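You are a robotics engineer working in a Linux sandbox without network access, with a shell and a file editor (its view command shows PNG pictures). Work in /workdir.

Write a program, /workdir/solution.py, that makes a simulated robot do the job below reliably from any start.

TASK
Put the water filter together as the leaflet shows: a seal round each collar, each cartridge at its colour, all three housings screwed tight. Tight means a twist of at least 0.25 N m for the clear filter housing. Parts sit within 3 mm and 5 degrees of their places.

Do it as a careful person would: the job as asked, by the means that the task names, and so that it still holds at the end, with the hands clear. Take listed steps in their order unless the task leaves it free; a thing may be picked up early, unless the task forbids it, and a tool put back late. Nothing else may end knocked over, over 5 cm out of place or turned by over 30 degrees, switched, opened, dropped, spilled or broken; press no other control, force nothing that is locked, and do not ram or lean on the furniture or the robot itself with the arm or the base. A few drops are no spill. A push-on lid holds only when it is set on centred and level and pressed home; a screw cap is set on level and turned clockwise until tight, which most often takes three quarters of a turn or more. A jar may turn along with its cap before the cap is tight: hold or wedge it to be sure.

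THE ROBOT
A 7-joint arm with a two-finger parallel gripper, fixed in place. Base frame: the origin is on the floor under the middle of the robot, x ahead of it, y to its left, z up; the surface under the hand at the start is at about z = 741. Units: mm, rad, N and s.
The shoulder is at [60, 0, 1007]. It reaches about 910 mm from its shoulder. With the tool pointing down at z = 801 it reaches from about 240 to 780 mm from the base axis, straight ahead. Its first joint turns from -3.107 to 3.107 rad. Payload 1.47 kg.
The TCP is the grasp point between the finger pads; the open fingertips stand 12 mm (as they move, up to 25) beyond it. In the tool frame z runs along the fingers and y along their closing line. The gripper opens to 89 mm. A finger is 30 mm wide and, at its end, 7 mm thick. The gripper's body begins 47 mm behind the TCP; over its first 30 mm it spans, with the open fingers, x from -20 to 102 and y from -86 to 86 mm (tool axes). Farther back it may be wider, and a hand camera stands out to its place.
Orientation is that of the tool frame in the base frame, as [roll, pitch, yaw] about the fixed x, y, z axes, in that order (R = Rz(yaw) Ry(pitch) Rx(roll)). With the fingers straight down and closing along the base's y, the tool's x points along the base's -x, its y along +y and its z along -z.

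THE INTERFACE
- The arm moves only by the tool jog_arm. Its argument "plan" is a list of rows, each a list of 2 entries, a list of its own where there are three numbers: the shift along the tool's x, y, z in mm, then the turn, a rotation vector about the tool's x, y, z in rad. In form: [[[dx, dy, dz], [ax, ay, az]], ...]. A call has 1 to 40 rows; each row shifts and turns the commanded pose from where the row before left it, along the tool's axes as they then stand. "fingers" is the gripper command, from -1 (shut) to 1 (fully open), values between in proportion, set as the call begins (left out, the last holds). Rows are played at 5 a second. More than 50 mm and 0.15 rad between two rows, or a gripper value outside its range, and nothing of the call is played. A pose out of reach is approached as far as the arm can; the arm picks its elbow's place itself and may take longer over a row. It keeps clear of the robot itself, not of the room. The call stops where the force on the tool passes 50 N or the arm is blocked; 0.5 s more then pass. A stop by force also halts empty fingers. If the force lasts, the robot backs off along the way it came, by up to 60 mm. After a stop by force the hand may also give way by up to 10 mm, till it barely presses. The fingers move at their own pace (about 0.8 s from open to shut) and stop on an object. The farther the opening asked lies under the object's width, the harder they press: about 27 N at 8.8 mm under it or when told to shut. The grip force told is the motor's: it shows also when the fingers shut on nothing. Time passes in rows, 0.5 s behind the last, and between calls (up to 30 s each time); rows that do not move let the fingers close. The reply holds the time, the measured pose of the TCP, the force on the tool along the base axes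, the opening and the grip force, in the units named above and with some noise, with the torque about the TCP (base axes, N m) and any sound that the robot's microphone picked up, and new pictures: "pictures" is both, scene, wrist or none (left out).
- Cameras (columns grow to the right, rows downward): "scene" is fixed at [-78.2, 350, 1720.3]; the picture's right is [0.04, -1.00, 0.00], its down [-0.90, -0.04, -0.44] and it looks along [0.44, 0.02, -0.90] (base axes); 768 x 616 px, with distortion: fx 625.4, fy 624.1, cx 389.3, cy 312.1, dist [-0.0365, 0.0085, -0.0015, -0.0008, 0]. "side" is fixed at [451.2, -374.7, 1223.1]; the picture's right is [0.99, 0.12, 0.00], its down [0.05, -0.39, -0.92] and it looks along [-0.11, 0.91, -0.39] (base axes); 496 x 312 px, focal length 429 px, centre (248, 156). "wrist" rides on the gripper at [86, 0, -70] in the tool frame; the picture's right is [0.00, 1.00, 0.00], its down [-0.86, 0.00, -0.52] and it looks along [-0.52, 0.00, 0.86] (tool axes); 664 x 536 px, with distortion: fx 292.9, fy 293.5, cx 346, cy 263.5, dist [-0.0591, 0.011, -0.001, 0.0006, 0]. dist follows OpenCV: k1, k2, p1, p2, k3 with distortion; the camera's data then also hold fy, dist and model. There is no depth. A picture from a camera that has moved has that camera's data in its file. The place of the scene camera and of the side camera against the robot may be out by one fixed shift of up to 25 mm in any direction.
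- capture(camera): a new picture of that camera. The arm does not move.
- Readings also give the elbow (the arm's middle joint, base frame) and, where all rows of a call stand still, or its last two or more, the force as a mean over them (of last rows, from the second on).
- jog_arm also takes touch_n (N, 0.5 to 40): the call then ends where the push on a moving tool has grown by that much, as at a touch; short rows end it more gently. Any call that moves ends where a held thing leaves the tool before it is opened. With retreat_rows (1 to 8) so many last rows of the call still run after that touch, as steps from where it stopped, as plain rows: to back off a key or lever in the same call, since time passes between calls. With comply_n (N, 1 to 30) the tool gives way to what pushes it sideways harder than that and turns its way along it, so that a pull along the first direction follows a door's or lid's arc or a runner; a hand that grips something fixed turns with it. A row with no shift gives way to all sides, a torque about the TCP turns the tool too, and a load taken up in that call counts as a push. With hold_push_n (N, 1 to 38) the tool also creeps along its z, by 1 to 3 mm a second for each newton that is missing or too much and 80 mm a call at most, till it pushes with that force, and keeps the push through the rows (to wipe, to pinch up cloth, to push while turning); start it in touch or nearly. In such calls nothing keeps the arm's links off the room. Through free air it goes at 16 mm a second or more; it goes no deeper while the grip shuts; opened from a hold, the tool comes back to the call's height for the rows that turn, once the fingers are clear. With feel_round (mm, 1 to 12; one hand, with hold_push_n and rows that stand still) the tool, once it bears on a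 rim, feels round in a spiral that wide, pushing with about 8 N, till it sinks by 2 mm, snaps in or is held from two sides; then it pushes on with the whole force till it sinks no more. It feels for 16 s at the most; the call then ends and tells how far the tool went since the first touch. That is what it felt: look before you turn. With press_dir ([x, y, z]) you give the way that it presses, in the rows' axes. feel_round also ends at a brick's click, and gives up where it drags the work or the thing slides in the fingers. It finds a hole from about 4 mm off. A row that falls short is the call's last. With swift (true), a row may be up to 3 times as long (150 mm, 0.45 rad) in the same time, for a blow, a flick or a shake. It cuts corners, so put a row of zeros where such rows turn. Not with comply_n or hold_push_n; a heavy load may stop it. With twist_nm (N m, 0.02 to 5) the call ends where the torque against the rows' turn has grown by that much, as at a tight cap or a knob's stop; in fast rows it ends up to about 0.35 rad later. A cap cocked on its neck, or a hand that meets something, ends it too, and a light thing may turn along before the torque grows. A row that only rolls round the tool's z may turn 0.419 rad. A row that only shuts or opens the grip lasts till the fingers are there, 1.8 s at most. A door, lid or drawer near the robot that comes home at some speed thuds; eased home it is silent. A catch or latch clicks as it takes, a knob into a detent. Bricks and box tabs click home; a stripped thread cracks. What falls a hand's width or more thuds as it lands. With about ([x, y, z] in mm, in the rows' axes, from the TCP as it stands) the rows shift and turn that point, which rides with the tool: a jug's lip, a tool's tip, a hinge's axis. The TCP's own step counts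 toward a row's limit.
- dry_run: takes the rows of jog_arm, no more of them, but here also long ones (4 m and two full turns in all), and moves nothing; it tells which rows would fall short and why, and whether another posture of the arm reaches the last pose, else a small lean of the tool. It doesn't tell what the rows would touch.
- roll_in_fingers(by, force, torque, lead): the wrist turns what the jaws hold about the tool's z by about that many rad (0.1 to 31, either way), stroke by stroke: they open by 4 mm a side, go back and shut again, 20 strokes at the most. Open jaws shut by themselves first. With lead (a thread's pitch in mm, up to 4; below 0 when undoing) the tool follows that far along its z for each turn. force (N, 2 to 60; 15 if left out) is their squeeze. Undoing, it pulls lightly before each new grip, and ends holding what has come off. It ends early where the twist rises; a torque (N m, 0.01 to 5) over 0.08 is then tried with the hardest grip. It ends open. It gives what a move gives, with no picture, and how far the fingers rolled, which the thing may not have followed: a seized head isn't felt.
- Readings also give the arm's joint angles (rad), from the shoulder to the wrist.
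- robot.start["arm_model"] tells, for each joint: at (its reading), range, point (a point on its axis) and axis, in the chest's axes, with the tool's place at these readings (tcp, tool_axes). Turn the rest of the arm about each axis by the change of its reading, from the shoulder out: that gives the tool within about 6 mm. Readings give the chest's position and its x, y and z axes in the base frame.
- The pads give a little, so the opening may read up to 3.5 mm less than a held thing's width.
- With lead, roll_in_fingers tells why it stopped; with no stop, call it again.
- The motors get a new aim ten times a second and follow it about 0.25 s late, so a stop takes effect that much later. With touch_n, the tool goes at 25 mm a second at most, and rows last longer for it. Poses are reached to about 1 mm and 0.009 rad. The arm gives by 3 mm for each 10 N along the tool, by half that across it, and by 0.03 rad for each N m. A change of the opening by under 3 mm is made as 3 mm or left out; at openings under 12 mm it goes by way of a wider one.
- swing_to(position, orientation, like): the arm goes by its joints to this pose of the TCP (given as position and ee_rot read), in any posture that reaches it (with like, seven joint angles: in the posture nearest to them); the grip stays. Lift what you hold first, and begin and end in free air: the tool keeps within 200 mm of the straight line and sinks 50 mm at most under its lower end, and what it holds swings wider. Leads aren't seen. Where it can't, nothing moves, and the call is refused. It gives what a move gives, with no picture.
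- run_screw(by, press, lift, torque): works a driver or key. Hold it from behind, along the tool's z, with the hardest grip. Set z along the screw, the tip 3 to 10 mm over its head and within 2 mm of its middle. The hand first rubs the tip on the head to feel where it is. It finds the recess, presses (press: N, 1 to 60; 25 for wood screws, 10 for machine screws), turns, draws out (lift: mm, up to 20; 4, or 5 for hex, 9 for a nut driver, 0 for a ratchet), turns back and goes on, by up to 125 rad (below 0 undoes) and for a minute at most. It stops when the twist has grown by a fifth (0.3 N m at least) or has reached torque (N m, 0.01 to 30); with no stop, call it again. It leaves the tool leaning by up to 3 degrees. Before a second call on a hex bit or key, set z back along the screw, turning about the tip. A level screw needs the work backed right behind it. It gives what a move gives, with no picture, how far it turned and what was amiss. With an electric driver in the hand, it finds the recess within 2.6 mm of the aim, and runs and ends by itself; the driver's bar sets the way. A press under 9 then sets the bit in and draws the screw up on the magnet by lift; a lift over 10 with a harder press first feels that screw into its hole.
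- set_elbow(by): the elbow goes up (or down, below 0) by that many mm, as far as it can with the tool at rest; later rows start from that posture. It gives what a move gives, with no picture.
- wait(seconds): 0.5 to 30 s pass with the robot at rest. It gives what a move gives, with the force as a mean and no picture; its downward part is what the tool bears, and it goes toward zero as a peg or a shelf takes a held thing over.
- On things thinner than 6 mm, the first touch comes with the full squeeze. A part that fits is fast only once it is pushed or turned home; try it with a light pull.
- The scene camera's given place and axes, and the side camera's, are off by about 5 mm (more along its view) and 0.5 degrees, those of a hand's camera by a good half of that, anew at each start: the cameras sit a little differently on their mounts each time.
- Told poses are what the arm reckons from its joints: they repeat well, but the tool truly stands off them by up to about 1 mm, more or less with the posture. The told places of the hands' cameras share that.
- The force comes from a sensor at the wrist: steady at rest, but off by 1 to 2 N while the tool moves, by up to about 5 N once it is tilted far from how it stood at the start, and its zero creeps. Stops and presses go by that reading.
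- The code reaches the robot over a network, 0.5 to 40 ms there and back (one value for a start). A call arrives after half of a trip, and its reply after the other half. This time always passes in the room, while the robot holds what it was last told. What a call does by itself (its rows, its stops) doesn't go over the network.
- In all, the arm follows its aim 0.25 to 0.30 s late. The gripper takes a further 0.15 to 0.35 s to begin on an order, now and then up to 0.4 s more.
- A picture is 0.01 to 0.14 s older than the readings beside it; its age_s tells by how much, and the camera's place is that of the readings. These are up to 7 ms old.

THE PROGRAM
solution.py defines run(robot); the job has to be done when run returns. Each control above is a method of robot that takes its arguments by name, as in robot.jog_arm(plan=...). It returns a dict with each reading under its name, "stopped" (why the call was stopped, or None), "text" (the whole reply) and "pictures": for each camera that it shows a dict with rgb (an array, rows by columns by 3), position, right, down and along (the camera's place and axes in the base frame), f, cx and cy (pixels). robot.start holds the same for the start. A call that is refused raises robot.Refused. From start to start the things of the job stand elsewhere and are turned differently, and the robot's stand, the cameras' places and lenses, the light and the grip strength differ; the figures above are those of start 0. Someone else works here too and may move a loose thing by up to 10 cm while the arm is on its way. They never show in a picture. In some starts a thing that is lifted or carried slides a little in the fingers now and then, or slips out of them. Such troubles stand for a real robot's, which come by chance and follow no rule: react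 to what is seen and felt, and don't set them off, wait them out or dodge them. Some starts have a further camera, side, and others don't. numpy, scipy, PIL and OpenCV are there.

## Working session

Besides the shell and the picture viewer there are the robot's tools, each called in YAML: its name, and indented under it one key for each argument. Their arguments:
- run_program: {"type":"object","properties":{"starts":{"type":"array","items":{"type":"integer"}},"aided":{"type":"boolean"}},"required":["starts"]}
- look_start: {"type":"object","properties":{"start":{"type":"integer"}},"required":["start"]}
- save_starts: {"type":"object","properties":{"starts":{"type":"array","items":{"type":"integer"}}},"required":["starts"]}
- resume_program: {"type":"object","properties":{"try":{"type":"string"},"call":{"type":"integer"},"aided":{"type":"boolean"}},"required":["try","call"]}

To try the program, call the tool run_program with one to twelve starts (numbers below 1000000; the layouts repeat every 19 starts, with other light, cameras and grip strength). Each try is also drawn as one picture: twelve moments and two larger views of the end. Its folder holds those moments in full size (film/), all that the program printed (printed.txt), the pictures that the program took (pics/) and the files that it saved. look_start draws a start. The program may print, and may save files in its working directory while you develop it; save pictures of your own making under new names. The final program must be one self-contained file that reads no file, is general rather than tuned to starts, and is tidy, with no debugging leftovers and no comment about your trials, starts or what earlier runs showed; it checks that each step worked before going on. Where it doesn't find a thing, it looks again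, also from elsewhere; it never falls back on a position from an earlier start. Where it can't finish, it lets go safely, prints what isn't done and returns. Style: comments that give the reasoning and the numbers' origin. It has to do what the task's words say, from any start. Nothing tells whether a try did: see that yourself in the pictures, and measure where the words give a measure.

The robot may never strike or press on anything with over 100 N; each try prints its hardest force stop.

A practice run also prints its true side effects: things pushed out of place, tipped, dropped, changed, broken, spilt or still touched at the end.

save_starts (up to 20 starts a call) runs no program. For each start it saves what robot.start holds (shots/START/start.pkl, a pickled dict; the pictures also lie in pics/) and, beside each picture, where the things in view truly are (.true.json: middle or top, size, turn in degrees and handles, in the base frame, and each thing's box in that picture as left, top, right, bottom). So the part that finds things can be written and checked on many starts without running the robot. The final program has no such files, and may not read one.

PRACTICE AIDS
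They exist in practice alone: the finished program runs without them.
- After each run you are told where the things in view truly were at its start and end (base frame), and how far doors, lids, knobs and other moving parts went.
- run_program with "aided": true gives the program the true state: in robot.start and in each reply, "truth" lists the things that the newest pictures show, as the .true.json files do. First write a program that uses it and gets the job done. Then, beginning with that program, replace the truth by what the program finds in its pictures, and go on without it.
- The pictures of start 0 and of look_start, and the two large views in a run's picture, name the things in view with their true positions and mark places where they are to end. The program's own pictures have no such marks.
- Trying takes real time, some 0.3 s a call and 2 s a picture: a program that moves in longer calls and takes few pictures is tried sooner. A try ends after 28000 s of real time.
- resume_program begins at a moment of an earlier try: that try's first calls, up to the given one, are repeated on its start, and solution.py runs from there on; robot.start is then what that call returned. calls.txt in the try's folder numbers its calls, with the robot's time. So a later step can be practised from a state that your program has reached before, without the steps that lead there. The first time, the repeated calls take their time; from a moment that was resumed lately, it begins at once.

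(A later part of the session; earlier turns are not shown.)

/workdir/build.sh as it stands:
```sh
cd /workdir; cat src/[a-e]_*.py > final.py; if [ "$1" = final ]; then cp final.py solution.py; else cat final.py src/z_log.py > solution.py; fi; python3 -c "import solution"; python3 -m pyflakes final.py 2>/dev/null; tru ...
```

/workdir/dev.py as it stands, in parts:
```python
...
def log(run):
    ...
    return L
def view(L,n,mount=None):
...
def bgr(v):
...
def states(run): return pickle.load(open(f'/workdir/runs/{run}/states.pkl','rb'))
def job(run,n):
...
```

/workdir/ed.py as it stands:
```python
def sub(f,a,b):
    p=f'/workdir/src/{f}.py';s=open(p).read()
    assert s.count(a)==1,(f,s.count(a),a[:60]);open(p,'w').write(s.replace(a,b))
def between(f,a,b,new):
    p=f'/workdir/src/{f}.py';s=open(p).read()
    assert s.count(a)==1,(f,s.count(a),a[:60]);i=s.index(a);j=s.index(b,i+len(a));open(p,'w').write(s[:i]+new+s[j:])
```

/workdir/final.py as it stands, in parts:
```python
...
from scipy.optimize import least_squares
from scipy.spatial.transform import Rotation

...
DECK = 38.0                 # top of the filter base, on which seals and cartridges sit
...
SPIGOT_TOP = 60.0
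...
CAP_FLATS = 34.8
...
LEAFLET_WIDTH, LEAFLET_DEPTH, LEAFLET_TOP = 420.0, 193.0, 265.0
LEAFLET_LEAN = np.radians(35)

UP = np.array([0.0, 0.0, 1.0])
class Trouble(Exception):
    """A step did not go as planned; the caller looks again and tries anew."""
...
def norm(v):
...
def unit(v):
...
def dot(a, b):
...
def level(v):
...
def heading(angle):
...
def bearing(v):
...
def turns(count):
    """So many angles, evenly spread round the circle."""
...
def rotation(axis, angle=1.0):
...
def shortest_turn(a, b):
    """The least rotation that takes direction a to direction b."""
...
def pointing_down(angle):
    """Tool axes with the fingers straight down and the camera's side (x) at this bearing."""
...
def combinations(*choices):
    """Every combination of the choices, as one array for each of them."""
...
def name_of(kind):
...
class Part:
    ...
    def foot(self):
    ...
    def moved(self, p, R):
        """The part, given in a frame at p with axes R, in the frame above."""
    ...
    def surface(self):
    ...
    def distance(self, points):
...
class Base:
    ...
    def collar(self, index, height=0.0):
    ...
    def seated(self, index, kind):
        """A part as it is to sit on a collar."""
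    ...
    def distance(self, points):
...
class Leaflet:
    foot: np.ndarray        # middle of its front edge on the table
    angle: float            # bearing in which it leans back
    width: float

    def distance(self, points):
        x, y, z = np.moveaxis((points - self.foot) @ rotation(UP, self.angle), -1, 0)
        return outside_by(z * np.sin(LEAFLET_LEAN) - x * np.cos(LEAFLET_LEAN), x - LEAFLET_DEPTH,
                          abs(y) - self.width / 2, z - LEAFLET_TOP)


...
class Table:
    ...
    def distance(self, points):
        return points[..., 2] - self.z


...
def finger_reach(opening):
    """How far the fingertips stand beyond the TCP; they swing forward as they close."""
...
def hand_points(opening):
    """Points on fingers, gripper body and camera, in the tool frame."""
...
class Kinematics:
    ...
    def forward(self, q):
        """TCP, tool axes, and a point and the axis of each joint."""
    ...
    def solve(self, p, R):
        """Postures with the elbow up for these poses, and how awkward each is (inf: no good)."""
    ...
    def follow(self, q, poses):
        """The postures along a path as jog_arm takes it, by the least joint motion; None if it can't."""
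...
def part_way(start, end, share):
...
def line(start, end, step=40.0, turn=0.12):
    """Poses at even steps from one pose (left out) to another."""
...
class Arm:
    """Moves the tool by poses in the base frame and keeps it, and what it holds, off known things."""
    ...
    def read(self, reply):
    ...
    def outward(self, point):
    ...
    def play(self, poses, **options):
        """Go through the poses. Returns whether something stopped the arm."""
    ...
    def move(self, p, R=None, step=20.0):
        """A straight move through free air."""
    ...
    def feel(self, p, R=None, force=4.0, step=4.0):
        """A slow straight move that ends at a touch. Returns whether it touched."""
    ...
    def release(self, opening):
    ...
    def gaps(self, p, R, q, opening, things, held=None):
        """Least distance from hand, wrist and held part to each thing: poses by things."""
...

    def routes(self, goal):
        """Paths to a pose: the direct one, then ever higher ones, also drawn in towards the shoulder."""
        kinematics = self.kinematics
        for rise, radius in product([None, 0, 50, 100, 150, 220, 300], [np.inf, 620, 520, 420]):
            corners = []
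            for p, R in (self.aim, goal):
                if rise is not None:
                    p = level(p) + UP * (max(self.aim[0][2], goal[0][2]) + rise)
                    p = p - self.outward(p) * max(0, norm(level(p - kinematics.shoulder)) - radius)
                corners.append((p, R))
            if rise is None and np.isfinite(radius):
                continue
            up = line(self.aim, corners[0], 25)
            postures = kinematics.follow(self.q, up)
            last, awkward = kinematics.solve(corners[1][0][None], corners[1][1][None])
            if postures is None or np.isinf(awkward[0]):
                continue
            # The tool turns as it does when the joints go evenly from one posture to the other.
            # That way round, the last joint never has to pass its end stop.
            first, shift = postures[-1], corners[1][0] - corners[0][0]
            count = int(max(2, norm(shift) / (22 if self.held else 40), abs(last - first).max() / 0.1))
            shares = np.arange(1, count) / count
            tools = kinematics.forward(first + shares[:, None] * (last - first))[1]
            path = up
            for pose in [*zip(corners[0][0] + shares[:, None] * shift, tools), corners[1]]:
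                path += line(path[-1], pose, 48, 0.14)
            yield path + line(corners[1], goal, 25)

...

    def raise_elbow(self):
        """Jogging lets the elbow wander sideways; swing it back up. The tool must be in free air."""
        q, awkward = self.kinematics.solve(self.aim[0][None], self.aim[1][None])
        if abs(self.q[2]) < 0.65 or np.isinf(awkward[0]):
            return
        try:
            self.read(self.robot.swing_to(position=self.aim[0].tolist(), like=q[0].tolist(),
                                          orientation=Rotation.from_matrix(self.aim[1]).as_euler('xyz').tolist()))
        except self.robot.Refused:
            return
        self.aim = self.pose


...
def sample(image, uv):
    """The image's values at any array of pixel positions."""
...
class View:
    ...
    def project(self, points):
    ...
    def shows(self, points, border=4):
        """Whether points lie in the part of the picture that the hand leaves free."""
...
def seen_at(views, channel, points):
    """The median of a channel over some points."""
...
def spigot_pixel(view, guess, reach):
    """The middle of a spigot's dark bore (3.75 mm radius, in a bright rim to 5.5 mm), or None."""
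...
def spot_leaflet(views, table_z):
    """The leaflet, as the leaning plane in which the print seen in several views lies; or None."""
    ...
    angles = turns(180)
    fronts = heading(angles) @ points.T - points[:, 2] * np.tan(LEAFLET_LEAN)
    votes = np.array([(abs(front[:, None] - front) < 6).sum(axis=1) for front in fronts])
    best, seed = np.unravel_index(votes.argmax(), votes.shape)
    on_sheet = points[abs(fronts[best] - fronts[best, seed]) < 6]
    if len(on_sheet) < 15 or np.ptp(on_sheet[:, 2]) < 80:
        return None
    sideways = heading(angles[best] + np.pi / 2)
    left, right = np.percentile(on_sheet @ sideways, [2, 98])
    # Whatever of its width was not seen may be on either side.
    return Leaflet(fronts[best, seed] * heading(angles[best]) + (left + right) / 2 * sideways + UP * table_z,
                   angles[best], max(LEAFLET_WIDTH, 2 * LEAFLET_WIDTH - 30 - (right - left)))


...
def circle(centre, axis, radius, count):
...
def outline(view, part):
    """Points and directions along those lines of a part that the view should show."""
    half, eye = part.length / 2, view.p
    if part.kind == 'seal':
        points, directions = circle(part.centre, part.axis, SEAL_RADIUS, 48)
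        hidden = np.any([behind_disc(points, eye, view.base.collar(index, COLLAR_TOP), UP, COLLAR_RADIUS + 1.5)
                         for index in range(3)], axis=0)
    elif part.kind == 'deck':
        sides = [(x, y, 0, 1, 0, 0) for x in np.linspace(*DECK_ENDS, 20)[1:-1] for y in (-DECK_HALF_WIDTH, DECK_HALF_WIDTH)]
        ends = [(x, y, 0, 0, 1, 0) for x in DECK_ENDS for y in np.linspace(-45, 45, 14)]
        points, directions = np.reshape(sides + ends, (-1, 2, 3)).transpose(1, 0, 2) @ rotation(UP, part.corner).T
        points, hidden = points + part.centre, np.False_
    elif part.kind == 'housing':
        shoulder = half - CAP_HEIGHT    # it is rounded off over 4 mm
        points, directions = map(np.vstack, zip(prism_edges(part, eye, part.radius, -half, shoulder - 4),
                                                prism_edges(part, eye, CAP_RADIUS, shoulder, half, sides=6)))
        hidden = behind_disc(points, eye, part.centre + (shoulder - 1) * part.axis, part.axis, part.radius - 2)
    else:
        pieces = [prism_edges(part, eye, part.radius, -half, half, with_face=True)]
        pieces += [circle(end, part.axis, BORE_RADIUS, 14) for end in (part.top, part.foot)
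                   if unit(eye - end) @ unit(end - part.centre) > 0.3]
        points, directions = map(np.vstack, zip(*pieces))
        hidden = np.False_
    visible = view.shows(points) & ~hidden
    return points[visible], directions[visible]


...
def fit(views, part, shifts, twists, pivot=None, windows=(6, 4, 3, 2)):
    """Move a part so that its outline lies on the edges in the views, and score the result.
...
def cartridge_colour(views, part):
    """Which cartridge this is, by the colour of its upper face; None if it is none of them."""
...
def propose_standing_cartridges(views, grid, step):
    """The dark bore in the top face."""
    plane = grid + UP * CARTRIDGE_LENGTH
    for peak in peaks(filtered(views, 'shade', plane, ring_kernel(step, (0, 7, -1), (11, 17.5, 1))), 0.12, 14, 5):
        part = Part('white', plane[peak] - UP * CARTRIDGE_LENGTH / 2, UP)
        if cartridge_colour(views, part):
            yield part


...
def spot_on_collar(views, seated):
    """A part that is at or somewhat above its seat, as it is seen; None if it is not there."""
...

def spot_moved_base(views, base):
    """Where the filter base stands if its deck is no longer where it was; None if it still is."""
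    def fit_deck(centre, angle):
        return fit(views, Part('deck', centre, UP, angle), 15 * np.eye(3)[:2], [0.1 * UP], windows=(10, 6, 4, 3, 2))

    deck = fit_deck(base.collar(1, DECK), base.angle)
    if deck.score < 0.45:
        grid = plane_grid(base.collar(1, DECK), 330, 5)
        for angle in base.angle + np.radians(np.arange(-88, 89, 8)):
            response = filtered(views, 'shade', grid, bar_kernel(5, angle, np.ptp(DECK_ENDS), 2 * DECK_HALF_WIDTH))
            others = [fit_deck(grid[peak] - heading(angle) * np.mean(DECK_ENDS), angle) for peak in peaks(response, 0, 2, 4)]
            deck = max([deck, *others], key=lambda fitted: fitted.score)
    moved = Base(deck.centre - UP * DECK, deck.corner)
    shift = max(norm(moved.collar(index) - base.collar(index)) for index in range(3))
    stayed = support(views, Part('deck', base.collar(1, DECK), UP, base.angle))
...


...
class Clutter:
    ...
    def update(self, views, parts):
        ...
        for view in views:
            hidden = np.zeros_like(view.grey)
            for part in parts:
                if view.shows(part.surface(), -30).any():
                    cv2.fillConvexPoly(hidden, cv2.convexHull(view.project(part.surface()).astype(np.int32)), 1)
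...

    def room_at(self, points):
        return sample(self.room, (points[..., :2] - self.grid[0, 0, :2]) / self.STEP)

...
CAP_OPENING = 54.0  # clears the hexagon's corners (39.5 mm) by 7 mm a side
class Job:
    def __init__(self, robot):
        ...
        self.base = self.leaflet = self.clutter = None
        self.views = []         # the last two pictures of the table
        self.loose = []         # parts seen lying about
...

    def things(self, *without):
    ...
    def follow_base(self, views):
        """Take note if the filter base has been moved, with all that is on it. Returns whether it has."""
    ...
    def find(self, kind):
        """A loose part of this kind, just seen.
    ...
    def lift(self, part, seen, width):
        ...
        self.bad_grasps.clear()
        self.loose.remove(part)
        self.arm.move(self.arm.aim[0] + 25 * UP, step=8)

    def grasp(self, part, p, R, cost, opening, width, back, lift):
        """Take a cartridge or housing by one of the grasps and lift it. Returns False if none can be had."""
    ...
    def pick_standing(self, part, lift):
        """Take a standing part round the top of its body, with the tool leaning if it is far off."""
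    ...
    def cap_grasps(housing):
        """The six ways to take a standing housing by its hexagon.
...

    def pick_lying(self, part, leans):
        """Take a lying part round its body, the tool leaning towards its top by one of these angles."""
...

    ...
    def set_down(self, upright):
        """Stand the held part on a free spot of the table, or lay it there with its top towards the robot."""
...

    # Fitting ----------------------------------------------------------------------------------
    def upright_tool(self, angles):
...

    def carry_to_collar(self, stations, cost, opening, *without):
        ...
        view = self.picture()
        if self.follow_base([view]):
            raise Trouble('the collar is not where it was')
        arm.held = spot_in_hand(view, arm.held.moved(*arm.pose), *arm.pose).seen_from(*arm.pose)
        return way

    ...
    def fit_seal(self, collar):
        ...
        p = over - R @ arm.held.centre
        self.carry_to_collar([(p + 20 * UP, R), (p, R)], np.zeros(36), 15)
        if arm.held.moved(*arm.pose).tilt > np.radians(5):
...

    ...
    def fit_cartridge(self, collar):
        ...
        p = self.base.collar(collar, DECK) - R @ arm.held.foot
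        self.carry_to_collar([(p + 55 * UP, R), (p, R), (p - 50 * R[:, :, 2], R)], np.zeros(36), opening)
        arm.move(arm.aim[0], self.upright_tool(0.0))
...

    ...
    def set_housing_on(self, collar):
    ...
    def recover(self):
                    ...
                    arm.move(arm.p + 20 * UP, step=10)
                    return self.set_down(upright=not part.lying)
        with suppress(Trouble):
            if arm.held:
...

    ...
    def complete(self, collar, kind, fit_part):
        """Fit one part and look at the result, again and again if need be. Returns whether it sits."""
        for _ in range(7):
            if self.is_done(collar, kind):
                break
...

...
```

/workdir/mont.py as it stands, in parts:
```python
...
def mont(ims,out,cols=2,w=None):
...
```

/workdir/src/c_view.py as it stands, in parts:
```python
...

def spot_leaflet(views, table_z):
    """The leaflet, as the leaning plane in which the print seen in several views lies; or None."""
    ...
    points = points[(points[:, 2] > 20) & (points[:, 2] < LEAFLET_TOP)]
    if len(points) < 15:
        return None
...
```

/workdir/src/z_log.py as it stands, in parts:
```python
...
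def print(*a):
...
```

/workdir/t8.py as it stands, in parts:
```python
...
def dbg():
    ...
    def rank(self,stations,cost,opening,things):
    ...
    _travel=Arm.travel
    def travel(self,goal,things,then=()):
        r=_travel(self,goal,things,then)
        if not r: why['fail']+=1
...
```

```bash
cd /workdir && cat >> t8.py <<'EOF'
def explain(self,goal,things,then=()):
    onward=[goal]
    for pose in then: onward+=line(onward[-1],pose)
    for path in self.routes(goal):
        top=max(p[2] for p,_ in path)
        q=self.kinematics.follow(self.q,path+onward)
        if q is None:
            k=next(k for k in range(1,len(path+onward)+1) if self.kinematics.follow(self.q,(path+onward)[:k]) is None)
            print('     top %.0f follow fails at'%top,k,len(path),self.kinematics.follow(self.q,(path+onward)[:k-1])[-1:]);continue
        p,R=(np.array(c) for c in zip(self.aim,*path));g=self.gaps(p,R,np.vstack([self.q,q[:len(path)]]),self.opening,things,self.held)
        need=np.minimum(25,np.minimum(g[0],g[-1])-1.5)
        print('     top %.0f'%top,len(path),[(getattr(t,'kind',type(t).__name__),int(k),round(a),round(b)) for t,k,a,b in zip(things,g.argmin(0),g.min(0),need) if a<=b])
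    raise Moved
EOF
cat > t9.py <<'EOF'
from t8 import *
dbg();Arm.travel=explain
j=job('020_start0',7)
try: j.set_down(True)
except Moved: pass
for n,s in enumerate(states('020_start6')):
    if 'collar is out' in str(s[0]):
        j=job('020_start6',n);j.fetch=lambda k:None;print(j.arm.p,j.arm.q)
        try: j.set_housing_on(1)
        except (Moved,Trouble) as e: print(e)
n=[n for n,s in enumerate(states('020_start13')) if 'out of reach' in str(s[0])][0]
j=job('020_start13',n);h=[p for p in j.loose if p.kind=='housing'];print(h,j.leaflet.distance(h[0].surface()).min(),j.leaflet)
for l in ([25,32,18],[0,-12,-24,-32,12]):
    try: print(j.pick_lying(h[0],l))
    except Moved: pass
EOF
python3 t9.py
```

```text
   rank 342 ik [304, 303, 304] all 303 left 303 {} [ 0.51  0.26  0.    1.93  0.23  1.04 -2.05]
     top 892 26 [('Base', 11, -21, 25), ('housing', 3, 1, 19), ('seal', 18, 7, 25), ('seal', 12, 8, 25), ('seal', 10, 10, 25), ('white', 17, -13, 25), ('black', 14, -17, 25), ('orange', 12, -19, 25)]
     top 892 26 [('Base', 15, -18, 25), ('housing', 3, 2, 19), ('seal', 16, 3, 25), ('seal', 12, 3, 25), ('seal', 9, 3, 25), ('white', 17, -13, 25), ('black', 14, -17, 25), ('orange', 11, -18, 25)]
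     top 892 27 [('Base', 11, -17, 25), ('housing', 5, -24, 19), ('seal', 17, 3, 25), ('seal', 13, 3, 25), ('seal', 10, 4, 25), ('white', 18, -15, 25), ('black', 14, -11, 25), ('orange', 11, -15, 25)]
     top 892 29 [('Base', 21, -11, 25), ('housing', 4, -27, 19), ('housing', 9, 21, 25), ('seal', 20, 4, 25), ('seal', 17, 7, 25), ('seal', 14, 24, 25), ('white', 21, -17, 25), ('black', 18, -1, 25), ('orange', 14, 20, 25)]
     top 892 34 [('Base', 6, -5, 25), ('housing', 3, -26, 19), ('housing', 13, -7, 25)]
     top 942 29 [('Base', 11, 22, 25), ('white', 19, -13, 25), ('black', 16, -16, 25), ('orange', 13, -18, 25)]
     top 942 28 [('Base', 7, -8, 25), ('housing', 2, -9, 19), ('white', 18, -13, 25), ('black', 14, -13, 25), ('orange', 11, -14, 25)]
     top 942 30 [('Base', 6, -2, 25), ('housing', 2, -16, 19), ('white', 21, -7, 25), ('black', 18, 12, 25)]
     top 942 35 [('Base', 6, -5, 25), ('housing', 3, -21, 19), ('housing', 11, 24, 25)]
     top 992 33 [('Base', 13, 24, 25), ('white', 21, -12, 25), ('black', 19, -12, 25), ('orange', 15, -12, 25)]
     top 992 32 [('Base', 12, 8, 25), ('housing', 2, 3, 19), ('white', 22, -13, 25), ('black', 18, -11, 25), ('orange', 13, -12, 25)]
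     top 992 33 [('Base', 7, -6, 25), ('housing', 2, -11, 19), ('white', 22, -7, 25), ('black', 18, 13, 25)]
     top 992 36 [('Base', 6, -5, 25), ('housing', 2, -16, 19)]
     top 1042 35 [('housing', 1, 10, 19)]
     top 1042 36 [('Base', 7, 1, 25), ('housing', 2, -3, 19)]
     top 1042 38 [('Base', 6, -2, 25), ('housing', 2, -11, 19)]
     top 1112 41 [('housing', 1, 14, 19)]
     top 1112 41 [('Base', 6, 13, 25), ('housing', 2, 5, 19)]
     top 1112 42 [('Base', 7, 0, 25), ('housing', 2, -4, 19)]
     top 1192 47 [('housing', 1, 16, 19)]
     top 1192 46 [('housing', 1, 10, 19)]
     top 1192 47 [('Base', 6, 8, 25), ('housing', 2, 3, 19)]
[341.7 586.2 906.8] [ 1.18  0.69 -0.09  1.24  0.06  1.21 -1.32]
   rank 72 ik [44, 66] all 44 left 44 {} [ 0.65  0.65  0.    0.9   0.    1.54 -2.02]
     top 1052 17 [('Base', 9, 1, 25), ('black', 14, 6, 25), ('orange', 11, -9, 25), ('Clutter', 4, 2, 14)]
     top 1052 20 [('orange', 15, 23, 25)]
     top 1052 21 [('orange', 14, 24, 25), ('Clutter', 2, 7, 14)]
     top 1052 25 [('Clutter', 1, 5, 14)]
     top 1052 29 [('Clutter', 1, 8, 14)]
     top 1102 24 [('Clutter', 2, 9, 14)]
     top 1102 27 [('Clutter', 1, 5, 14)]
     top 1102 31 [('Clutter', 1, 5, 14)]
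     top 1152 30 [('Clutter', 3, 6, 14)]
     top 1152 32 [('Clutter', 1, 5, 14)]
     top 1202 32 [('Clutter', 1, 7, 14)]
     top 1202 34 [('Clutter', 1, 5, 14)]
     top 1272 39 [('Clutter', 1, 5, 14)]

[Part(kind='housing', centre=array([511.67, 689.6 , 777.18]), axis=array([ 0.94,  0.33, -0.05]), corner=np.float64(0.6532156601449042), score=np.float64(0.8266666666666667))] -15.124102753088323 Leaflet(foot=array([638.48, 431.28, 748.67]), angle=np.float64(0.8028514559173915), width=np.float64(457.6843408282653))
   rank 72 ik [0, 0, 0] all 0 left 0 {} 
False
   rank 120 ik [28, 12, 14] all 12 left 0 {'Leaflet': 26} 
False
```

```bash
cd /workdir && cat > t6.py <<'EOF'
from t3 import *
ims=[]
for run in ['020_start3','020_start6','020_start0','020_start13']:
    L=log(run);B=Base(*L[12]['base']);F=Leaflet(**L[12]['leaflet'])
    t=[t for e in L for t in e['truth'] if 'leaflet' in t['name']][0];A=rotation(UP,F.angle)
    print(run,(t['centre']-F.foot)@A,t['yaw']+90-np.degrees(F.angle),F.width,t['size'])
    for n in (2,3):
        v=view(L,n);y,s=np.meshgrid(np.arange(300,-300,-1.),np.arange(400,-50,-1.));P=F.foot+np.dstack([s*np.sin(LEAFLET_LEAN),y,s*np.cos(LEAFLET_LEAN)])@A.T
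        im=np.ascontiguousarray(sample(bgr(v),v.project(P)));cv2.rectangle(im,(90,400),(510,77),(0,0,255));ims.append(im)
L=log('020_start13');ims[-2]=bgr(view(L,69))
mont(ims,'v/a.png',4,400)
EOF
python3 t6.py
```

```text
020_start3 [108.65   2.86 132.6 ] 1.000000000000007 427.6505033335195 [420.0, 193.0, 265.0]
020_start6 [111.76  -2.72 134.09] 1.0 447.6293070298109 [420.0, 193.0, 265.0]
020_start0 [116.96  -0.88 134.63] 0.0 430.9539340684433 [420.0, 193.0, 265.0]
020_start13 [108.67 -23.69 133.33] 7.105427357601002e-15 457.6843408282653 [420.0, 193.0, 265.0]
```

View /workdir/v/a.png

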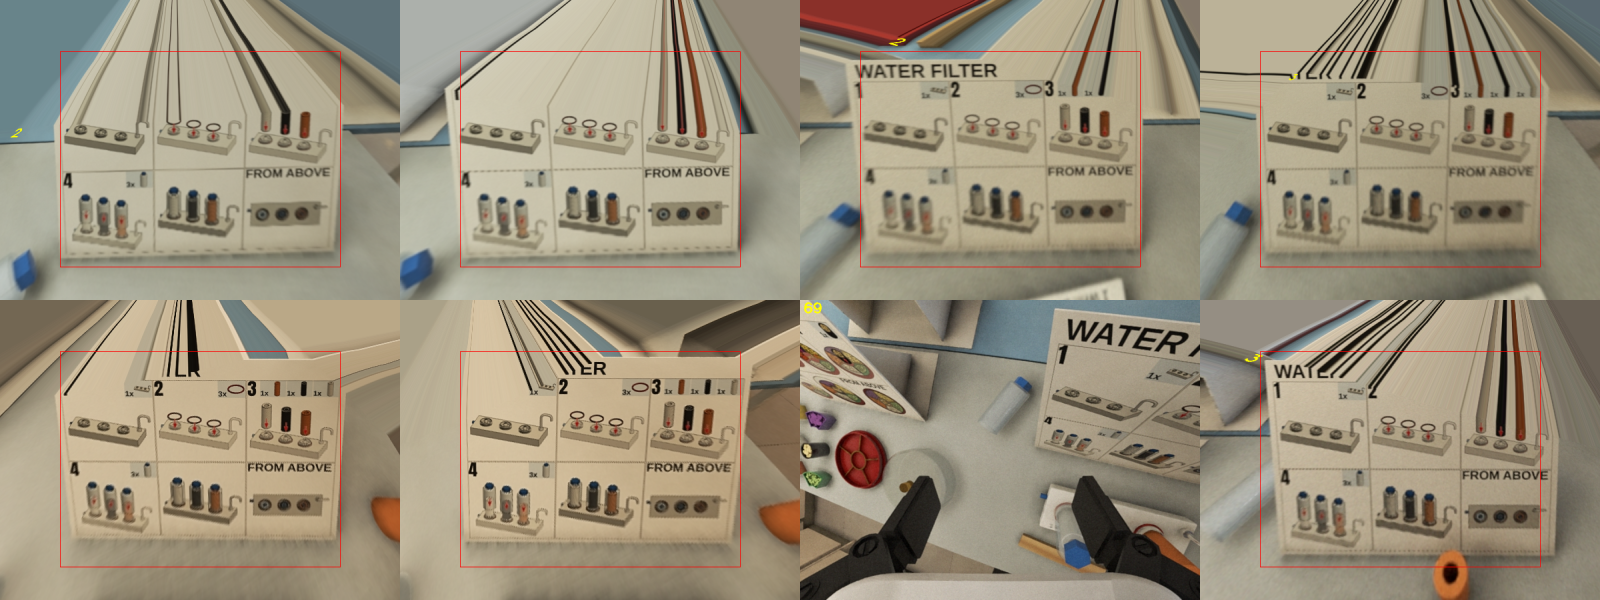

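```bash
cd /workdir && cat > t6.py <<'EOF'
from t3 import *
import inspect
src=open('src/c_view.py').read();src=src[src.index('def spot_leaflet'):];src=src[:src.index('    if len(points) < 15')]+'    return points';exec(src.replace('spot_leaflet','pts'))
for run in ['020_start3','020_start6','020_start0','020_start13']:
    L=log(run);B=Base(*L[12]['base'])
    t=[t for e in L for t in e['truth'] if 'leaflet' in t['name']][0];A=rotation(UP,np.radians(t['yaw']+90))
    P=(pts([view(L,n) for n in (0,1,2,3,9,10)],B.centre[2])-level(np.array(t['centre'])))@A
    P=P[(abs(P[:,1])<210)&(abs(P[:,0])<110)]
    r=least_squares(lambda x:P[:,0]-x[0]-P[:,2]*np.tan(x[1]),[-96,.5],loss='cauchy',f_scale=2);print(r.x[0],np.degrees(r.x[1]),len(P),(abs(r.fun)<4).sum())
EOF
python3 t6.py
```

```text
-99.81773554215947 29.926182890350262 440 395
-98.89585181140487 29.53115522950662 382 317
-98.91735096916126 29.86827896357651 730 635
-99.95797934786584 29.8706204705789 558 421
```

```bash
cd /workdir && cat > e1.py <<'EOF'
from ed import *
sub('a_head','np.radians(35)','np.radians(30)')
sub('a_head','''    width: float
''','')
sub('a_head','abs(y) - self.width / 2','abs(y) - LEAFLET_WIDTH / 2')
sub('a_head','''z - LEAFLET_TOP)
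''','''z - LEAFLET_TOP) - 4    # it is found to about 4 mm
''')
between('c_view',"    left, right = np.percentile(on_sheet @ sideways","\n\n\n",'''    foot = fronts[best][abs(fronts[best] - fronts[best, seed]) < 6].mean() * heading(angles[best]) + UP * table_z
    # Its middle is where there is a long edge half its width to either side.
    middles = np.mean(np.percentile(on_sheet @ sideways, [2, 98])) + np.arange(-65, 66)
    slope = np.arange(20, 180, 4)[:, None] * (UP + np.tan(LEAFLET_LEAN) * heading(angles[best]))
    merit = np.zeros(len(middles))
    for view, side in product(views, [-0.5, 0.5]):
        edges = foot + (middles + side * LEAFLET_WIDTH)[:, None, None] * sideways + slope
        step = sample(view.rgb, view.project(edges + 2 * sideways)) - sample(view.rgb, view.project(edges - 2 * sideways))
        merit += np.sum(np.sqrt(norm(step)) * view.shows(edges), axis=1)
    return Leaflet(foot + middles[merit.argmax()] * sideways, angles[best])''')
EOF
python3 e1.py; cat > t6.py <<'EOF'
from t3 import *
for run in ['020_start3','020_start6','020_start0','020_start13']:
    L=log(run);B=Base(*L[12]['base']);F=spot_leaflet([view(L,n) for n in range(4)],B.centre[2])
    t=[t for e in L for t in e['truth'] if 'leaflet' in t['name']][0];A=rotation(UP,F.angle)
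    print(run,(t['centre']-F.foot)@A,t['yaw']+90-np.degrees(F.angle))
EOF
python3 t6.py
```

```text
020_start3 [ 99.37   1.04 133.06] -1.0
020_start6 [100.56  -0.97 133.56] 1.0
020_start0 [ 99.36   1.01 133.41] 0.0
020_start13 [ 99.31   0.26 133.93] 7.105427357601002e-15
```

```bash
cd /workdir && cat > e1.py <<'EOF'
from ed import *
between('b_arm','    def routes(self, goal):','    def raise_elbow','''    def climb(self, pose, height, radius):
        """Poses from this one up to a height: straight up at first, then drawn in to a radius from the shoulder."""
        p, R = pose
        inward = -self.outward(p) * max(0, norm(level(p - self.kinematics.shoulder)) - radius)
        count = int(1 + (height - p[2] + 2 * norm(inward)) / 25)
        return [(p + (height - p[2]) * share * UP + inward * share ** 3, R) for share in np.linspace(0, 1, count + 1)]

    def routes(self, goal):
        """Paths to a pose: the direct one, then ever higher ones."""
        kinematics, tried = self.kinematics, set()
        for rise, radius in product([-np.inf, 0, 50, 100, 150, 220, 300], [np.inf, 620, 520, 420]):
            up, down = (self.climb(end, max(end[0][2], max(self.aim[0][2], goal[0][2]) + rise), radius)
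                        for end in (self.aim, goal))
            if (*up[-1][0], *down[-1][0]) in tried:
                continue
            tried.add((*up[-1][0], *down[-1][0]))
            postures = kinematics.follow(self.q, up)
            last, awkward = kinematics.solve(down[-1][0][None], down[-1][1][None])
            if postures is None or np.isinf(awkward[0]):
                continue
            # The tool turns as it does when the joints go evenly from one posture to the other.
            # That way round, the last joint never has to pass its end stop.
            first, shift = postures[-1], down[-1][0] - up[-1][0]
            count = int(max(2, norm(shift) / (22 if self.held else 40), abs(last - first).max() / 0.1))
            shares = np.arange(1, count)[:, None] / count
            tools = kinematics.forward(first + shares * (last - first))[1]
            path = [self.aim]
            for pose in [*up, *zip(up[-1][0] + shares * shift, tools), *down[::-1]]:
                if not (np.allclose(pose[0], path[-1][0]) and np.allclose(pose[1], path[-1][1])):
                    path += line(path[-1], pose, 48, 0.14)
            yield path

    def travel(self, goal, things, then=(), margin=25.0):
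        """Go to a pose by a clear path from which the poses in `then` can be reached as well.

        Returns False, without having moved, if there is none.
        """
        onward = [goal]
        for pose in then:
            onward += line(onward[-1], pose)
        for path in self.routes(goal):
            postures = self.kinematics.follow(self.q, path + onward)
            if postures is None:
                continue
            p, R = (np.array(column) for column in zip(*path))
            gaps = self.gaps(p, R, postures[:len(path)], self.opening, things, self.held)
            # Near its ends, the path may come about as close to a thing as those ends are.
            near = [0.7 * gaps[end] - 1 + 0.15 * norm(level(p - p[end]))[:, None] for end in (0, -1)]
            if np.all(gaps > np.minimum(margin, np.minimum(*near) + np.minimum(gaps[0], 0))):
                if self.play(path[1:]):
                    raise Trouble(f'the arm was stopped: {self.reply["stopped"]}')
                # Rows are relative, so small errors add up; in free air the reading puts that right.
                self.aim = part_way(self.aim, self.pose, 0.5)
                return True
        return False

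    def go_best(self, stations, cost, opening, things, passed=()):
        """Travel to the first station of the best way, and return that way's number (None: no way).

        The things in `passed` are kept clear of on the journey only: the hand is to work on them.
        """
        ways = self.rank(stations, cost, opening, things)
        # The best few are much alike, so a spread of the others is tried as well.
        for margin, way in product([25, 8], ways[:6] + ways[6::1 + len(ways) // 12]):
            poses = [(p[way], R[way]) for p, R in stations]
            if self.travel(poses[0], [*things, *passed], poses[1:], margin):
                return way
        return None

''')
between('e_job','    def pick_lying(self','    # Fitting ---','''    def pick_lying(self, part, to_stand):
        """Take a lying part round its body.

        If it is to be stood up, the tool leans towards its top, so as still to point downwards then.
        Otherwise it may lean either way, which adds some 50 mm of reach for every 10 degrees.
        """
        leans, shifts = (([25, 18, 32, 40], [22, 10, -2, -18]) if to_stand else
                         ([0, -15, 15, -30, 30, -42, 42], [5, 25, -20, -42]))
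        lean, shift, roll, flip = combinations(np.radians(leans), shifts, np.radians([0, -8, 8, -16, 16]), [0, np.pi])
        R = (rotation(part.axis, roll) @ rotation(np.cross(UP, part.axis), lean)
             @ pointing_down(bearing(part.axis) + flip))
        # The fingertips reach half the radius past the axis: enough to hold, and clear of the table.
        width = 2 * part.radius
        p = part.centre + shift[:, None] * part.axis - (finger_reach(width) - part.radius / 2) * R[:, :, 2]
        cost = 2 * abs(lean - lean[0]) + 3 * abs(roll) + abs(shift - shift[0]) / 20
        if to_stand:
            over_foot = ((p[:, None] + hand_points(width) @ R.transpose(0, 2, 1) - part.foot) @ part.axis).min(axis=1)
            cost += np.where(over_foot > 12, flip, np.inf)  # flipped, the camera will hang under the hand
        return self.grasp(part, p, R, cost, width + 16, width, 75, 40)

    # Setting down -----------------------------------------------------------------------------
    def spot_cost(self, spots, radius):
        """What speaks against putting something of this radius on these spots of the table (inf: no good).

        A table is convex, so whatever lies between things that rest on it is on the table too.
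        """
        room = np.min([self.clutter.room_at(spots)] + [thing.distance(spots + 25 * UP) for thing in
                                                       self.things(self.table, self.clutter)], axis=0) - radius
        sides = ConvexHull(np.array(self.on_table)[:, :2]).equations
        outside = (spots[:, :2] @ sides[:, :2].T + sides[:, 2]).max(axis=1)
        return np.where((room > 6) & (outside < 5), 4 * np.exp(-room / 20) + np.exp(outside / 25), np.inf)

    def set_down(self, upright):
        """Stand the held part on a free spot of the table, or lay it there. Returns False if there is none."""
        arm, held = self.arm, self.arm.held
        spots = self.clutter.grid[::8, ::8].reshape(-1, 3)
        # At about 510 mm from the shoulder the tool can lean every way.
        remote = abs(norm(level(spots - arm.kinematics.shoulder)) - 510)
        cost = self.spot_cost(spots, held.radius) + norm(level(spots - arm.p)) / 200 + (remote / 80) ** 2
        best, angle = combinations(np.argsort(cost)[:50], turns(18))
        spots, cost = spots[best.astype(int)], cost[best.astype(int)]
        axis = arm.R @ held.axis
        R = rotation(UP, angle) @ shortest_turn(axis, UP if upright else unit(level(axis))) @ arm.R
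        p = spots + UP * (held.length / 2 if upright else held.radius) - R @ held.centre
        if not upright:
            # Lying crosswise to the arm, it is easiest to take up again.
            cost += 5 * abs(dot(R @ held.axis, arm.outward(spots)))
            for end in (-0.35, 0.35):
                cost += self.spot_cost(spots + end * held.length * R @ held.axis, held.radius) / 2
        opening = arm.opening + 18
        away = p - 60 * R[:, :, 2] + 20 * UP
        way = arm.go_best([(p + 35 * UP, R), (p + 5 * UP, R), (away, R)], cost, opening, self.things())
        if way is None:
            return False
        if arm.feel(p[way] + 16 * UP, force=4) or not arm.feel(p[way] - 20 * UP, force=3, step=1.5):
            raise Trouble(f'the {held.name} did not come to rest on the table')
        self.loose.append(held.moved(*arm.pose))
        arm.release(opening)
        arm.move(away[way], step=10)
        return True

    def fetch(self, kind):
        """Get a cartridge into the hand by its top, or a housing by its hexagon.

        One that lies is first stood on the table. Where the arm has no grasp for that, the part is
        first laid in a better place.
        """
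        for _ in range(4):
            part = self.find(kind)
            if part.lying:
                # A cartridge is the same at both ends, so either may become its top.
                upright = self.pick_lying(part, to_stand=True)
                if not upright and kind in COLOURS:
                    part.axis = -part.axis
                    upright = self.pick_lying(part, to_stand=True)
                held = upright or self.pick_lying(part, to_stand=False)
            elif kind in COLOURS:
                if self.pick_standing(part, lift=100):
                    return
                held = upright = False
            else:
                if self.grasp(part, *self.cap_grasps(part), np.zeros(6), CAP_OPENING, CAP_FLATS, 50, 30):
                    return
                held = upright = self.pick_standing(part, lift=50)
            if not held:
                raise Trouble(f'the {part.name} is out of reach')
            if not (self.set_down(upright) or part.lying and upright and self.set_down(False)):
                raise Trouble(f'there is no place to set the {part.name} down')
        raise Trouble(f'the {name_of(kind)} does not stay upright')

''')
sub('a_head','from scipy.spatial.transform','from scipy.spatial import ConvexHull\nfrom scipy.spatial.transform')
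sub('e_job','''                    return self.set_down(upright=not part.lying)
''','''                    if self.set_down(upright=not part.lying):
                        return
''')
sub('e_job','''        self.loose.remove(part)
''','''        self.loose.remove(part)
        self.clutter.clear(seen)
''')
between('d_parts','''        for part in parts:
            if part.lying:''','    def room_at','''        self.clear(*parts)

    def clear(self, *parts):
        """Where a cartridge or housing rests, nothing else can be."""
        for part in parts:
            if part.kind != 'seal' and part.foot[2] < self.grid[0, 0, 2] + part.radius + 5:
                self.busy[part.distance(self.grid + UP * part.radius) < 22] = False
        self.room = cv2.distanceTransform((~self.busy).astype(np.uint8), cv2.DIST_L2, 3) * self.STEP

''')
sub('e_job','''        if self.follow_base([view]):
            raise Trouble('the collar is not where it was')
''','''        if self.base is not self.doubted and not base_in_place(view, self.base, self.fitted):
            self.doubted = self.base
            raise Trouble('the filter base is not seen where it was')
''')
sub('e_job','''        self.views = []  ''','''        self.doubted = None     # the base's pose, if this step has already stopped once to check it
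        self.views = []  ''')
sub('e_job','''        for _ in range(7):
            if self.is_done''','''        self.doubted = None
        for _ in range(7):
            if self.is_done''')
sub('d_parts','def spot_moved_base(','''def base_in_place(view, base, fitted):
    """Whether a view past a held part shows a bare spigot, or a part on a collar, where it was."""
    if any(spigot_pixel(view, base.collar(index, SPIGOT_TOP), 2.5) is not None
           for index, colour in enumerate(COLOURS) if (index, colour) not in fitted):
        return True
    for part in fitted.values():
        seen = fit([view], part, np.eye(3), [], windows=(4, 3))
        if seen.score > 0.45 and norm(seen.centre - part.centre) < 4:
            return True
    return False


def spot_moved_base(''')
sub('e_job','[(p + 20 * UP, R), (p, R)], np.zeros(36), 15)','[(p + 55 * UP, R), (p, R)], np.zeros(36), 15)')
sub('e_job','[(p + 55 * UP, R), (p, R), (p - 50','[(p + 95 * UP, R), (p, R), (p - 50')
EOF
python3 e1.py; bash build.sh; cat > t6.py <<'EOF'
from t3 import *
rng=np.random.default_rng(0)
for run in ['020_start3','020_start6','020_start0','020_start13']:
    L=log(run);B=Base(*L[12]['base']);tr=open(f'runs/{run}/trace.txt').read().split('\n');last=None;fitted={}
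    for l in tr:
        if l.startswith('PIC'):
            last=int(l.split()[1])
            if 'carry' in l:
                v=view(L,last);v.base=B;v.last_row=v.middle[1]+.66*v.focal[1];fp=0
                for _ in range(20):
                    d=heading(rng.uniform(0,7))*rng.uniform(8,100);v.base=Base(B.centre+d,B.angle);fp+=base_in_place(v,v.base,{k:replace(p,centre=p.centre+d) for k,p in fitted.items()})
                v.base=B;print('   carry',last,L[last]['held'][0],base_in_place(v,B,fitted),fp,[round(fit([v],p,np.eye(3),[],windows=(4,3)).score,2).item() for p in fitted.values()])
        if l.startswith('inspect'):
            c,k=l.split()[1:3];c=int(c);vs=[view(L,last-1),view(L,last)]
            for v in vs:v.base=B
            p=spot_on_collar(vs,B.seated(c,k))
            d=fit(vs,Part('deck',B.collar(1,DECK),UP,B.angle),15*np.eye(3)[:2],[.1*UP],windows=(10,6,4,3,2));m=Base(d.centre-UP*DECK,d.corner)
            if p and 'None' not in l: fitted[c,k]=p
            if p: print(run,last,c,k,'%.2f'%p.score,k in COLOURS and [round(float(seen_at([v],'shade',circle(p.top,UP,14,12)[0])-seen_at([v],'shade',circle(p.top,UP,5,12)[0])),2) for v in vs],'deck %.2f %.1f'%(d.score,max(norm(m.collar(i)-B.collar(i)) for i in range(3))))
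EOF
python3 t6.py
```

```text
   carry 20 seal True 1 []
020_start3 22 0 seal 1.00 False deck 0.53 1.6
   carry 26 seal True 0 [0.54]
020_start3 28 1 seal 1.00 False deck 0.72 0.8
   carry 37 seal True 0 [0.0, 0.43]
020_start3 39 2 seal 1.00 False deck 0.69 0.9
   carry 43 white True 1 [1.0, 0.25, 0.0]
   carry 18 seal True 0 []
020_start6 20 0 seal 1.00 False deck 0.73 1.4
   carry 24 seal True 0 [1.0]
020_start6 26 1 seal 1.00 False deck 0.64 0.9
   carry 30 seal True 0 [0.0, 1.0]
020_start6 32 2 seal 1.00 False deck 0.77 0.9
   carry 36 white True 1 [1.0, 1.0, 1.0]
020_start6 40 0 white 0.61 [0.18, 0.22] deck 0.83 1.0
   carry 44 black True 3 [0.0, 1.0, 1.0, 0.06]
020_start6 46 1 black 0.92 [1.42, 1.37] deck 0.75 0.9
   carry 50 orange True 2 [1.0, 0.74, 1.0, 0.78, 0.62]
020_start6 52 2 orange 0.92 [1.58, 1.66] deck 0.80 0.6
   carry 74 housing True 0 [0.9, 0.81, 0.69, 0.37, 0.84, 0.0]
020_start6 76 0 housing 0.43 False deck 0.64 2.0
   carry 106 housing True 0 [0.0, 1.0, 0.56, 0.22, 0.71, 0.91, 0.49]
020_start6 108 1 housing 0.68 False deck 0.77 1.2
   carry 128 housing True 0 [0.0, 0.0, 0.78, 0.2, 0.44, 0.83, 0.48, 0.33]
020_start6 130 2 housing 0.67 False deck 0.66 1.1
   carry 20 seal True 1 []
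020_start0 22 0 seal 1.00 False deck 0.96 0.9
   carry 26 seal True 2 [0.89]
020_start0 28 1 seal 1.00 False deck 0.72 0.5
   carry 32 seal True 3 [0.71, 0.82]
020_start0 34 2 seal 1.00 False deck 0.75 0.6
   carry 38 white True 2 [1.0, 0.0, 0.0]
020_start0 40 0 white 0.82 [1.36, 1.43] deck 0.92 1.1
   carry 44 black True 3 [0.0, 1.0, 1.0, 0.11]
020_start0 46 1 black 0.86 [1.39, 1.32] deck 0.91 0.6
   carry 50 orange True 1 [0.0, 0.37, 1.0, 0.4, 0.29]
020_start0 52 2 orange 0.92 [1.55, 1.43] deck 0.81 1.2
   carry 61 housing True 4 [0.91, 0.67, 1.0, 0.77, 0.8, 0.84]
020_start0 63 0 housing 0.72 False deck 0.84 1.3
   carry 70 housing True 2 [0.0, 0.88, 0.58, 0.49, 0.73, 0.94, 0.53]
020_start0 72 1 housing 0.73 False deck 0.84 1.3
   carry 79 housing True 2 [0.0, 0.0, 0.97, 0.48, 0.45, 0.9, 0.32, 0.51]
020_start0 81 2 housing 0.77 False deck 0.81 1.3
   carry 18 seal True 0 []
020_start13 20 0 seal 1.00 False deck 0.55 1.4
   carry 24 seal True 3 [1.0]
020_start13 26 1 seal 1.00 False deck 0.73 1.0
   carry 30 seal True 2 [1.0, 0.86]
020_start13 32 2 seal 1.00 False deck 0.73 0.9
   carry 36 white True 3 [1.0, 1.0, 0.0]
020_start13 38 0 white 0.70 [1.4, 1.3] deck 0.84 0.9
   carry 42 black True 1 [0.0, 1.0, 1.0, 0.27]
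020_start13 44 1 black 0.86 [1.27, 1.34] deck 0.88 0.5
   carry 48 orange True 1 [0.0, 0.07, 0.97, 0.35, 0.3]
020_start13 50 2 orange 0.95 [1.86, 1.62] deck 0.89 0.8
   carry 57 housing True 1 [0.97, 0.38, 0.36, 0.63, 0.53, 0.45]
020_start13 59 0 housing 0.63 False deck 0.88 0.5
   carry 66 housing True 4 [0.21, 1.0, 0.1, 0.55, 0.75, 0.74, 0.65]
020_start13 68 1 housing 0.63 False deck 0.89 0.6
```

```bash
cd /workdir && cat > e1.py <<'EOF'
from ed import *
between('d_parts','''    if part.kind == 'housing':
        right_colour''','def base_in_place','''    if part.kind == 'housing' and seen_at(views, 'blueness', circle(part.top, UP, 10, 8)[0]) < 0.3:
        return None
    if part.kind in COLOURS:
        # A bare collar has rings much like a white cartridge's, but not its black bore.
        contrast = min(seen_at([view], 'shade', circle(part.top, UP, 14, 12)[0])
                       - seen_at([view], 'shade', circle(part.top, UP, 5, 12)[0]) for view in views)
        if contrast < 0.55 or cartridge_colour(views, part) != part.kind:
            return None
    return part if part.score > 0.35 else None


''')
sub('d_parts','(11, 17.5, 1))), 0.12, 14, 5)','(11, 17.5, 1))), 0.3, 14, 5)')
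EOF
python3 e1.py; bash build.sh; cat > t9.py <<'EOF'
from t8 import *
dbg()
def tr(f):
    t=time.time()
    try: print('->',f())
    except (Moved,Trouble,AttributeError) as e: print('->',repr(e))
    print('   %.1fs'%(time.time()-t))
tr(lambda:job('020_start0',7).set_down(True))
tr(lambda:job('020_start6',8).set_down(False))
for n,s in enumerate(states('020_start6')):
    if 'collar is out' in str(s[0]):
        j=job('020_start6',n);j.fetch=lambda k:None;tr(lambda:j.set_housing_on(1))
n=[n for n,s in enumerate(states('020_start13')) if 'out of reach' in str(s[0])][0]
L=log('020_start13');F=spot_leaflet([view(L,k) for k in range(4)],748.5)
for l in (True,False):
    j=job('020_start13',n);j.leaflet=F;h=[p for p in j.loose if p.kind=='housing'];tr(lambda:j.pick_lying(h[0],l))
EOF
python3 t9.py
```

```text
   rank 900 ik [336, 335, 336] all 335 left 335 {} [ 0.48  0.33  0.    1.84  0.22  1.07 -2.06]Traceback (most recent call last):
  File "/workdir/t9.py", line 8, in <module>
    tr(lambda:job('020_start0',7).set_down(True))
    ~~^^^^^^^^^^^^^^^^^^^^^^^^^^^^^^^^^^^^^^^^^^^
  File "/workdir/t9.py", line 5, in tr
    try: print('->',f())
                    ~^^
  File "/workdir/t9.py", line 8, in <lambda>
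    tr(lambda:job('020_start0',7).set_down(True))
              ~~~~~~~~~~~~~~~~~~~~~~~~~~~~^^^^^^
  File "/workdir/src/e_job.py", line 328, in set_down
    way = arm.go_best([(p + 35 * UP, R), (p + 5 * UP, R), (away, R)], cost, opening, self.things())
  File "/workdir/src/b_arm.py", line 288, in go_best
    if self.travel(poses[0], [*things, *passed], poses[1:], margin):
       ~~~~~~~~~~~^^^^^^^^^^^^^^^^^^^^^^^^^^^^^^^^^^^^^^^^^^^^^^^^^
TypeError: dbg.<locals>.travel() takes from 3 to 4 positional arguments but 5 were given
```

```bash
cd /workdir && sed -i 's/def travel(self,goal,things,then=()):/def travel(self,goal,things,then=(),m=25):/; s/r=_travel(self,goal,things,then)/r=_travel(self,goal,things,then,m)/' t8.py && python3 t9.py
```

```text
   rank 900 ik [336, 335, 336] all 335 left 335 {} [ 0.48  0.33  0.    1.84  0.22  1.07 -2.06]
   ok after 0 [ 0.95  0.37 -0.53  1.82  0.42  1.12 -2.2 ]
-> Trouble('the housing did not come to rest on the table')
   1.5s
   rank 900 ik [308, 308, 302] all 302 left 0 {'Base': 31, 'white': 131, 'housing': 7} 
-> False
   0.4s
   rank 72 ik [44, 66] all 44 left 44 {} [ 0.65  0.65  0.    0.9   0.    1.54 -2.02]
   ok after 0 [ 0.73  0.65 -0.15  0.9   0.09  1.54 -2.05]
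-> AttributeError("'Fake' object has no attribute 'capture'")
   0.4s
   rank 160 ik [0, 0, 0] all 0 left 0 {} 
-> False
   0.1s
   rank 280 ik [64, 46, 48] all 40 left 36 {'Table': 4, 'Leaflet': 4} [ 1.14  0.92  0.    1.15 -0.54  0.77  1.13]
   ok after 0 [ 1.13  0.92  0.    1.15 -0.54  0.77  1.13]
-> AttributeError("'Fake' object has no attribute 'capture'")
   0.2s
```

```bash
cd /workdir && cat > e1.py <<'EOF'
from ed import *
between('e_job','    def spot_cost(self','        best, angle = combinations','''    def crowding(self, spots, radius):
        """What speaks against putting something of this radius on these spots of the table (inf: no room)."""
        others = [thing.distance(spots + 25 * UP) for thing in self.things(self.table, self.clutter)]
        room = np.min([self.clutter.room_at(spots), *others], axis=0) - radius
        return np.where(room > 6, 4 * np.exp(-room / 20), np.inf)

    def set_down(self, upright):
        """Stand the held part on a free spot of the table, or lay it there. Returns False if there is none."""
        arm, held = self.arm, self.arm.held
        spots = self.clutter.grid[::8, ::8].reshape(-1, 3)
        # A table is convex, so whatever lies between things that rest on it is on the table too.
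        sides = ConvexHull(np.array(self.on_table)[:, :2]).equations
        outside = (spots[:, :2] @ sides[:, :2].T + sides[:, 2]).max(axis=1)
        spots, cost = spots[outside < 15], np.exp(outside[outside < 15] / 10)
        # At about 510 mm from the shoulder the tool can lean every way.
        remote = abs(norm(level(spots - arm.kinematics.shoulder)) - 510)
        cost += self.crowding(spots, held.radius) + norm(level(spots - arm.p)) / 200 + (remote / 80) ** 2
''')
EOF
python3 e1.py; bash build.sh; python3 t9.py | head -8
```

```text
   rank 900 ik [743, 755, 692] all 691 left 367 {'Base': 16, 'orange': 2} [ 0.48  0.33  0.    1.84  0.22  1.07 -2.06]
   ok after 0 [ 0.95  0.37 -0.53  1.82  0.42  1.12 -2.2 ]
-> Trouble('the housing did not come to rest on the table')
   1.6s
-> AttributeError("'Job' object has no attribute 'spot_cost'")
   0.0s
   rank 72 ik [44, 66] all 44 left 44 {} [ 0.65  0.65  0.    0.9   0.    1.54 -2.02]
   ok after 0 [ 0.73  0.65 -0.15  0.9   0.09  1.54 -2.05]
```

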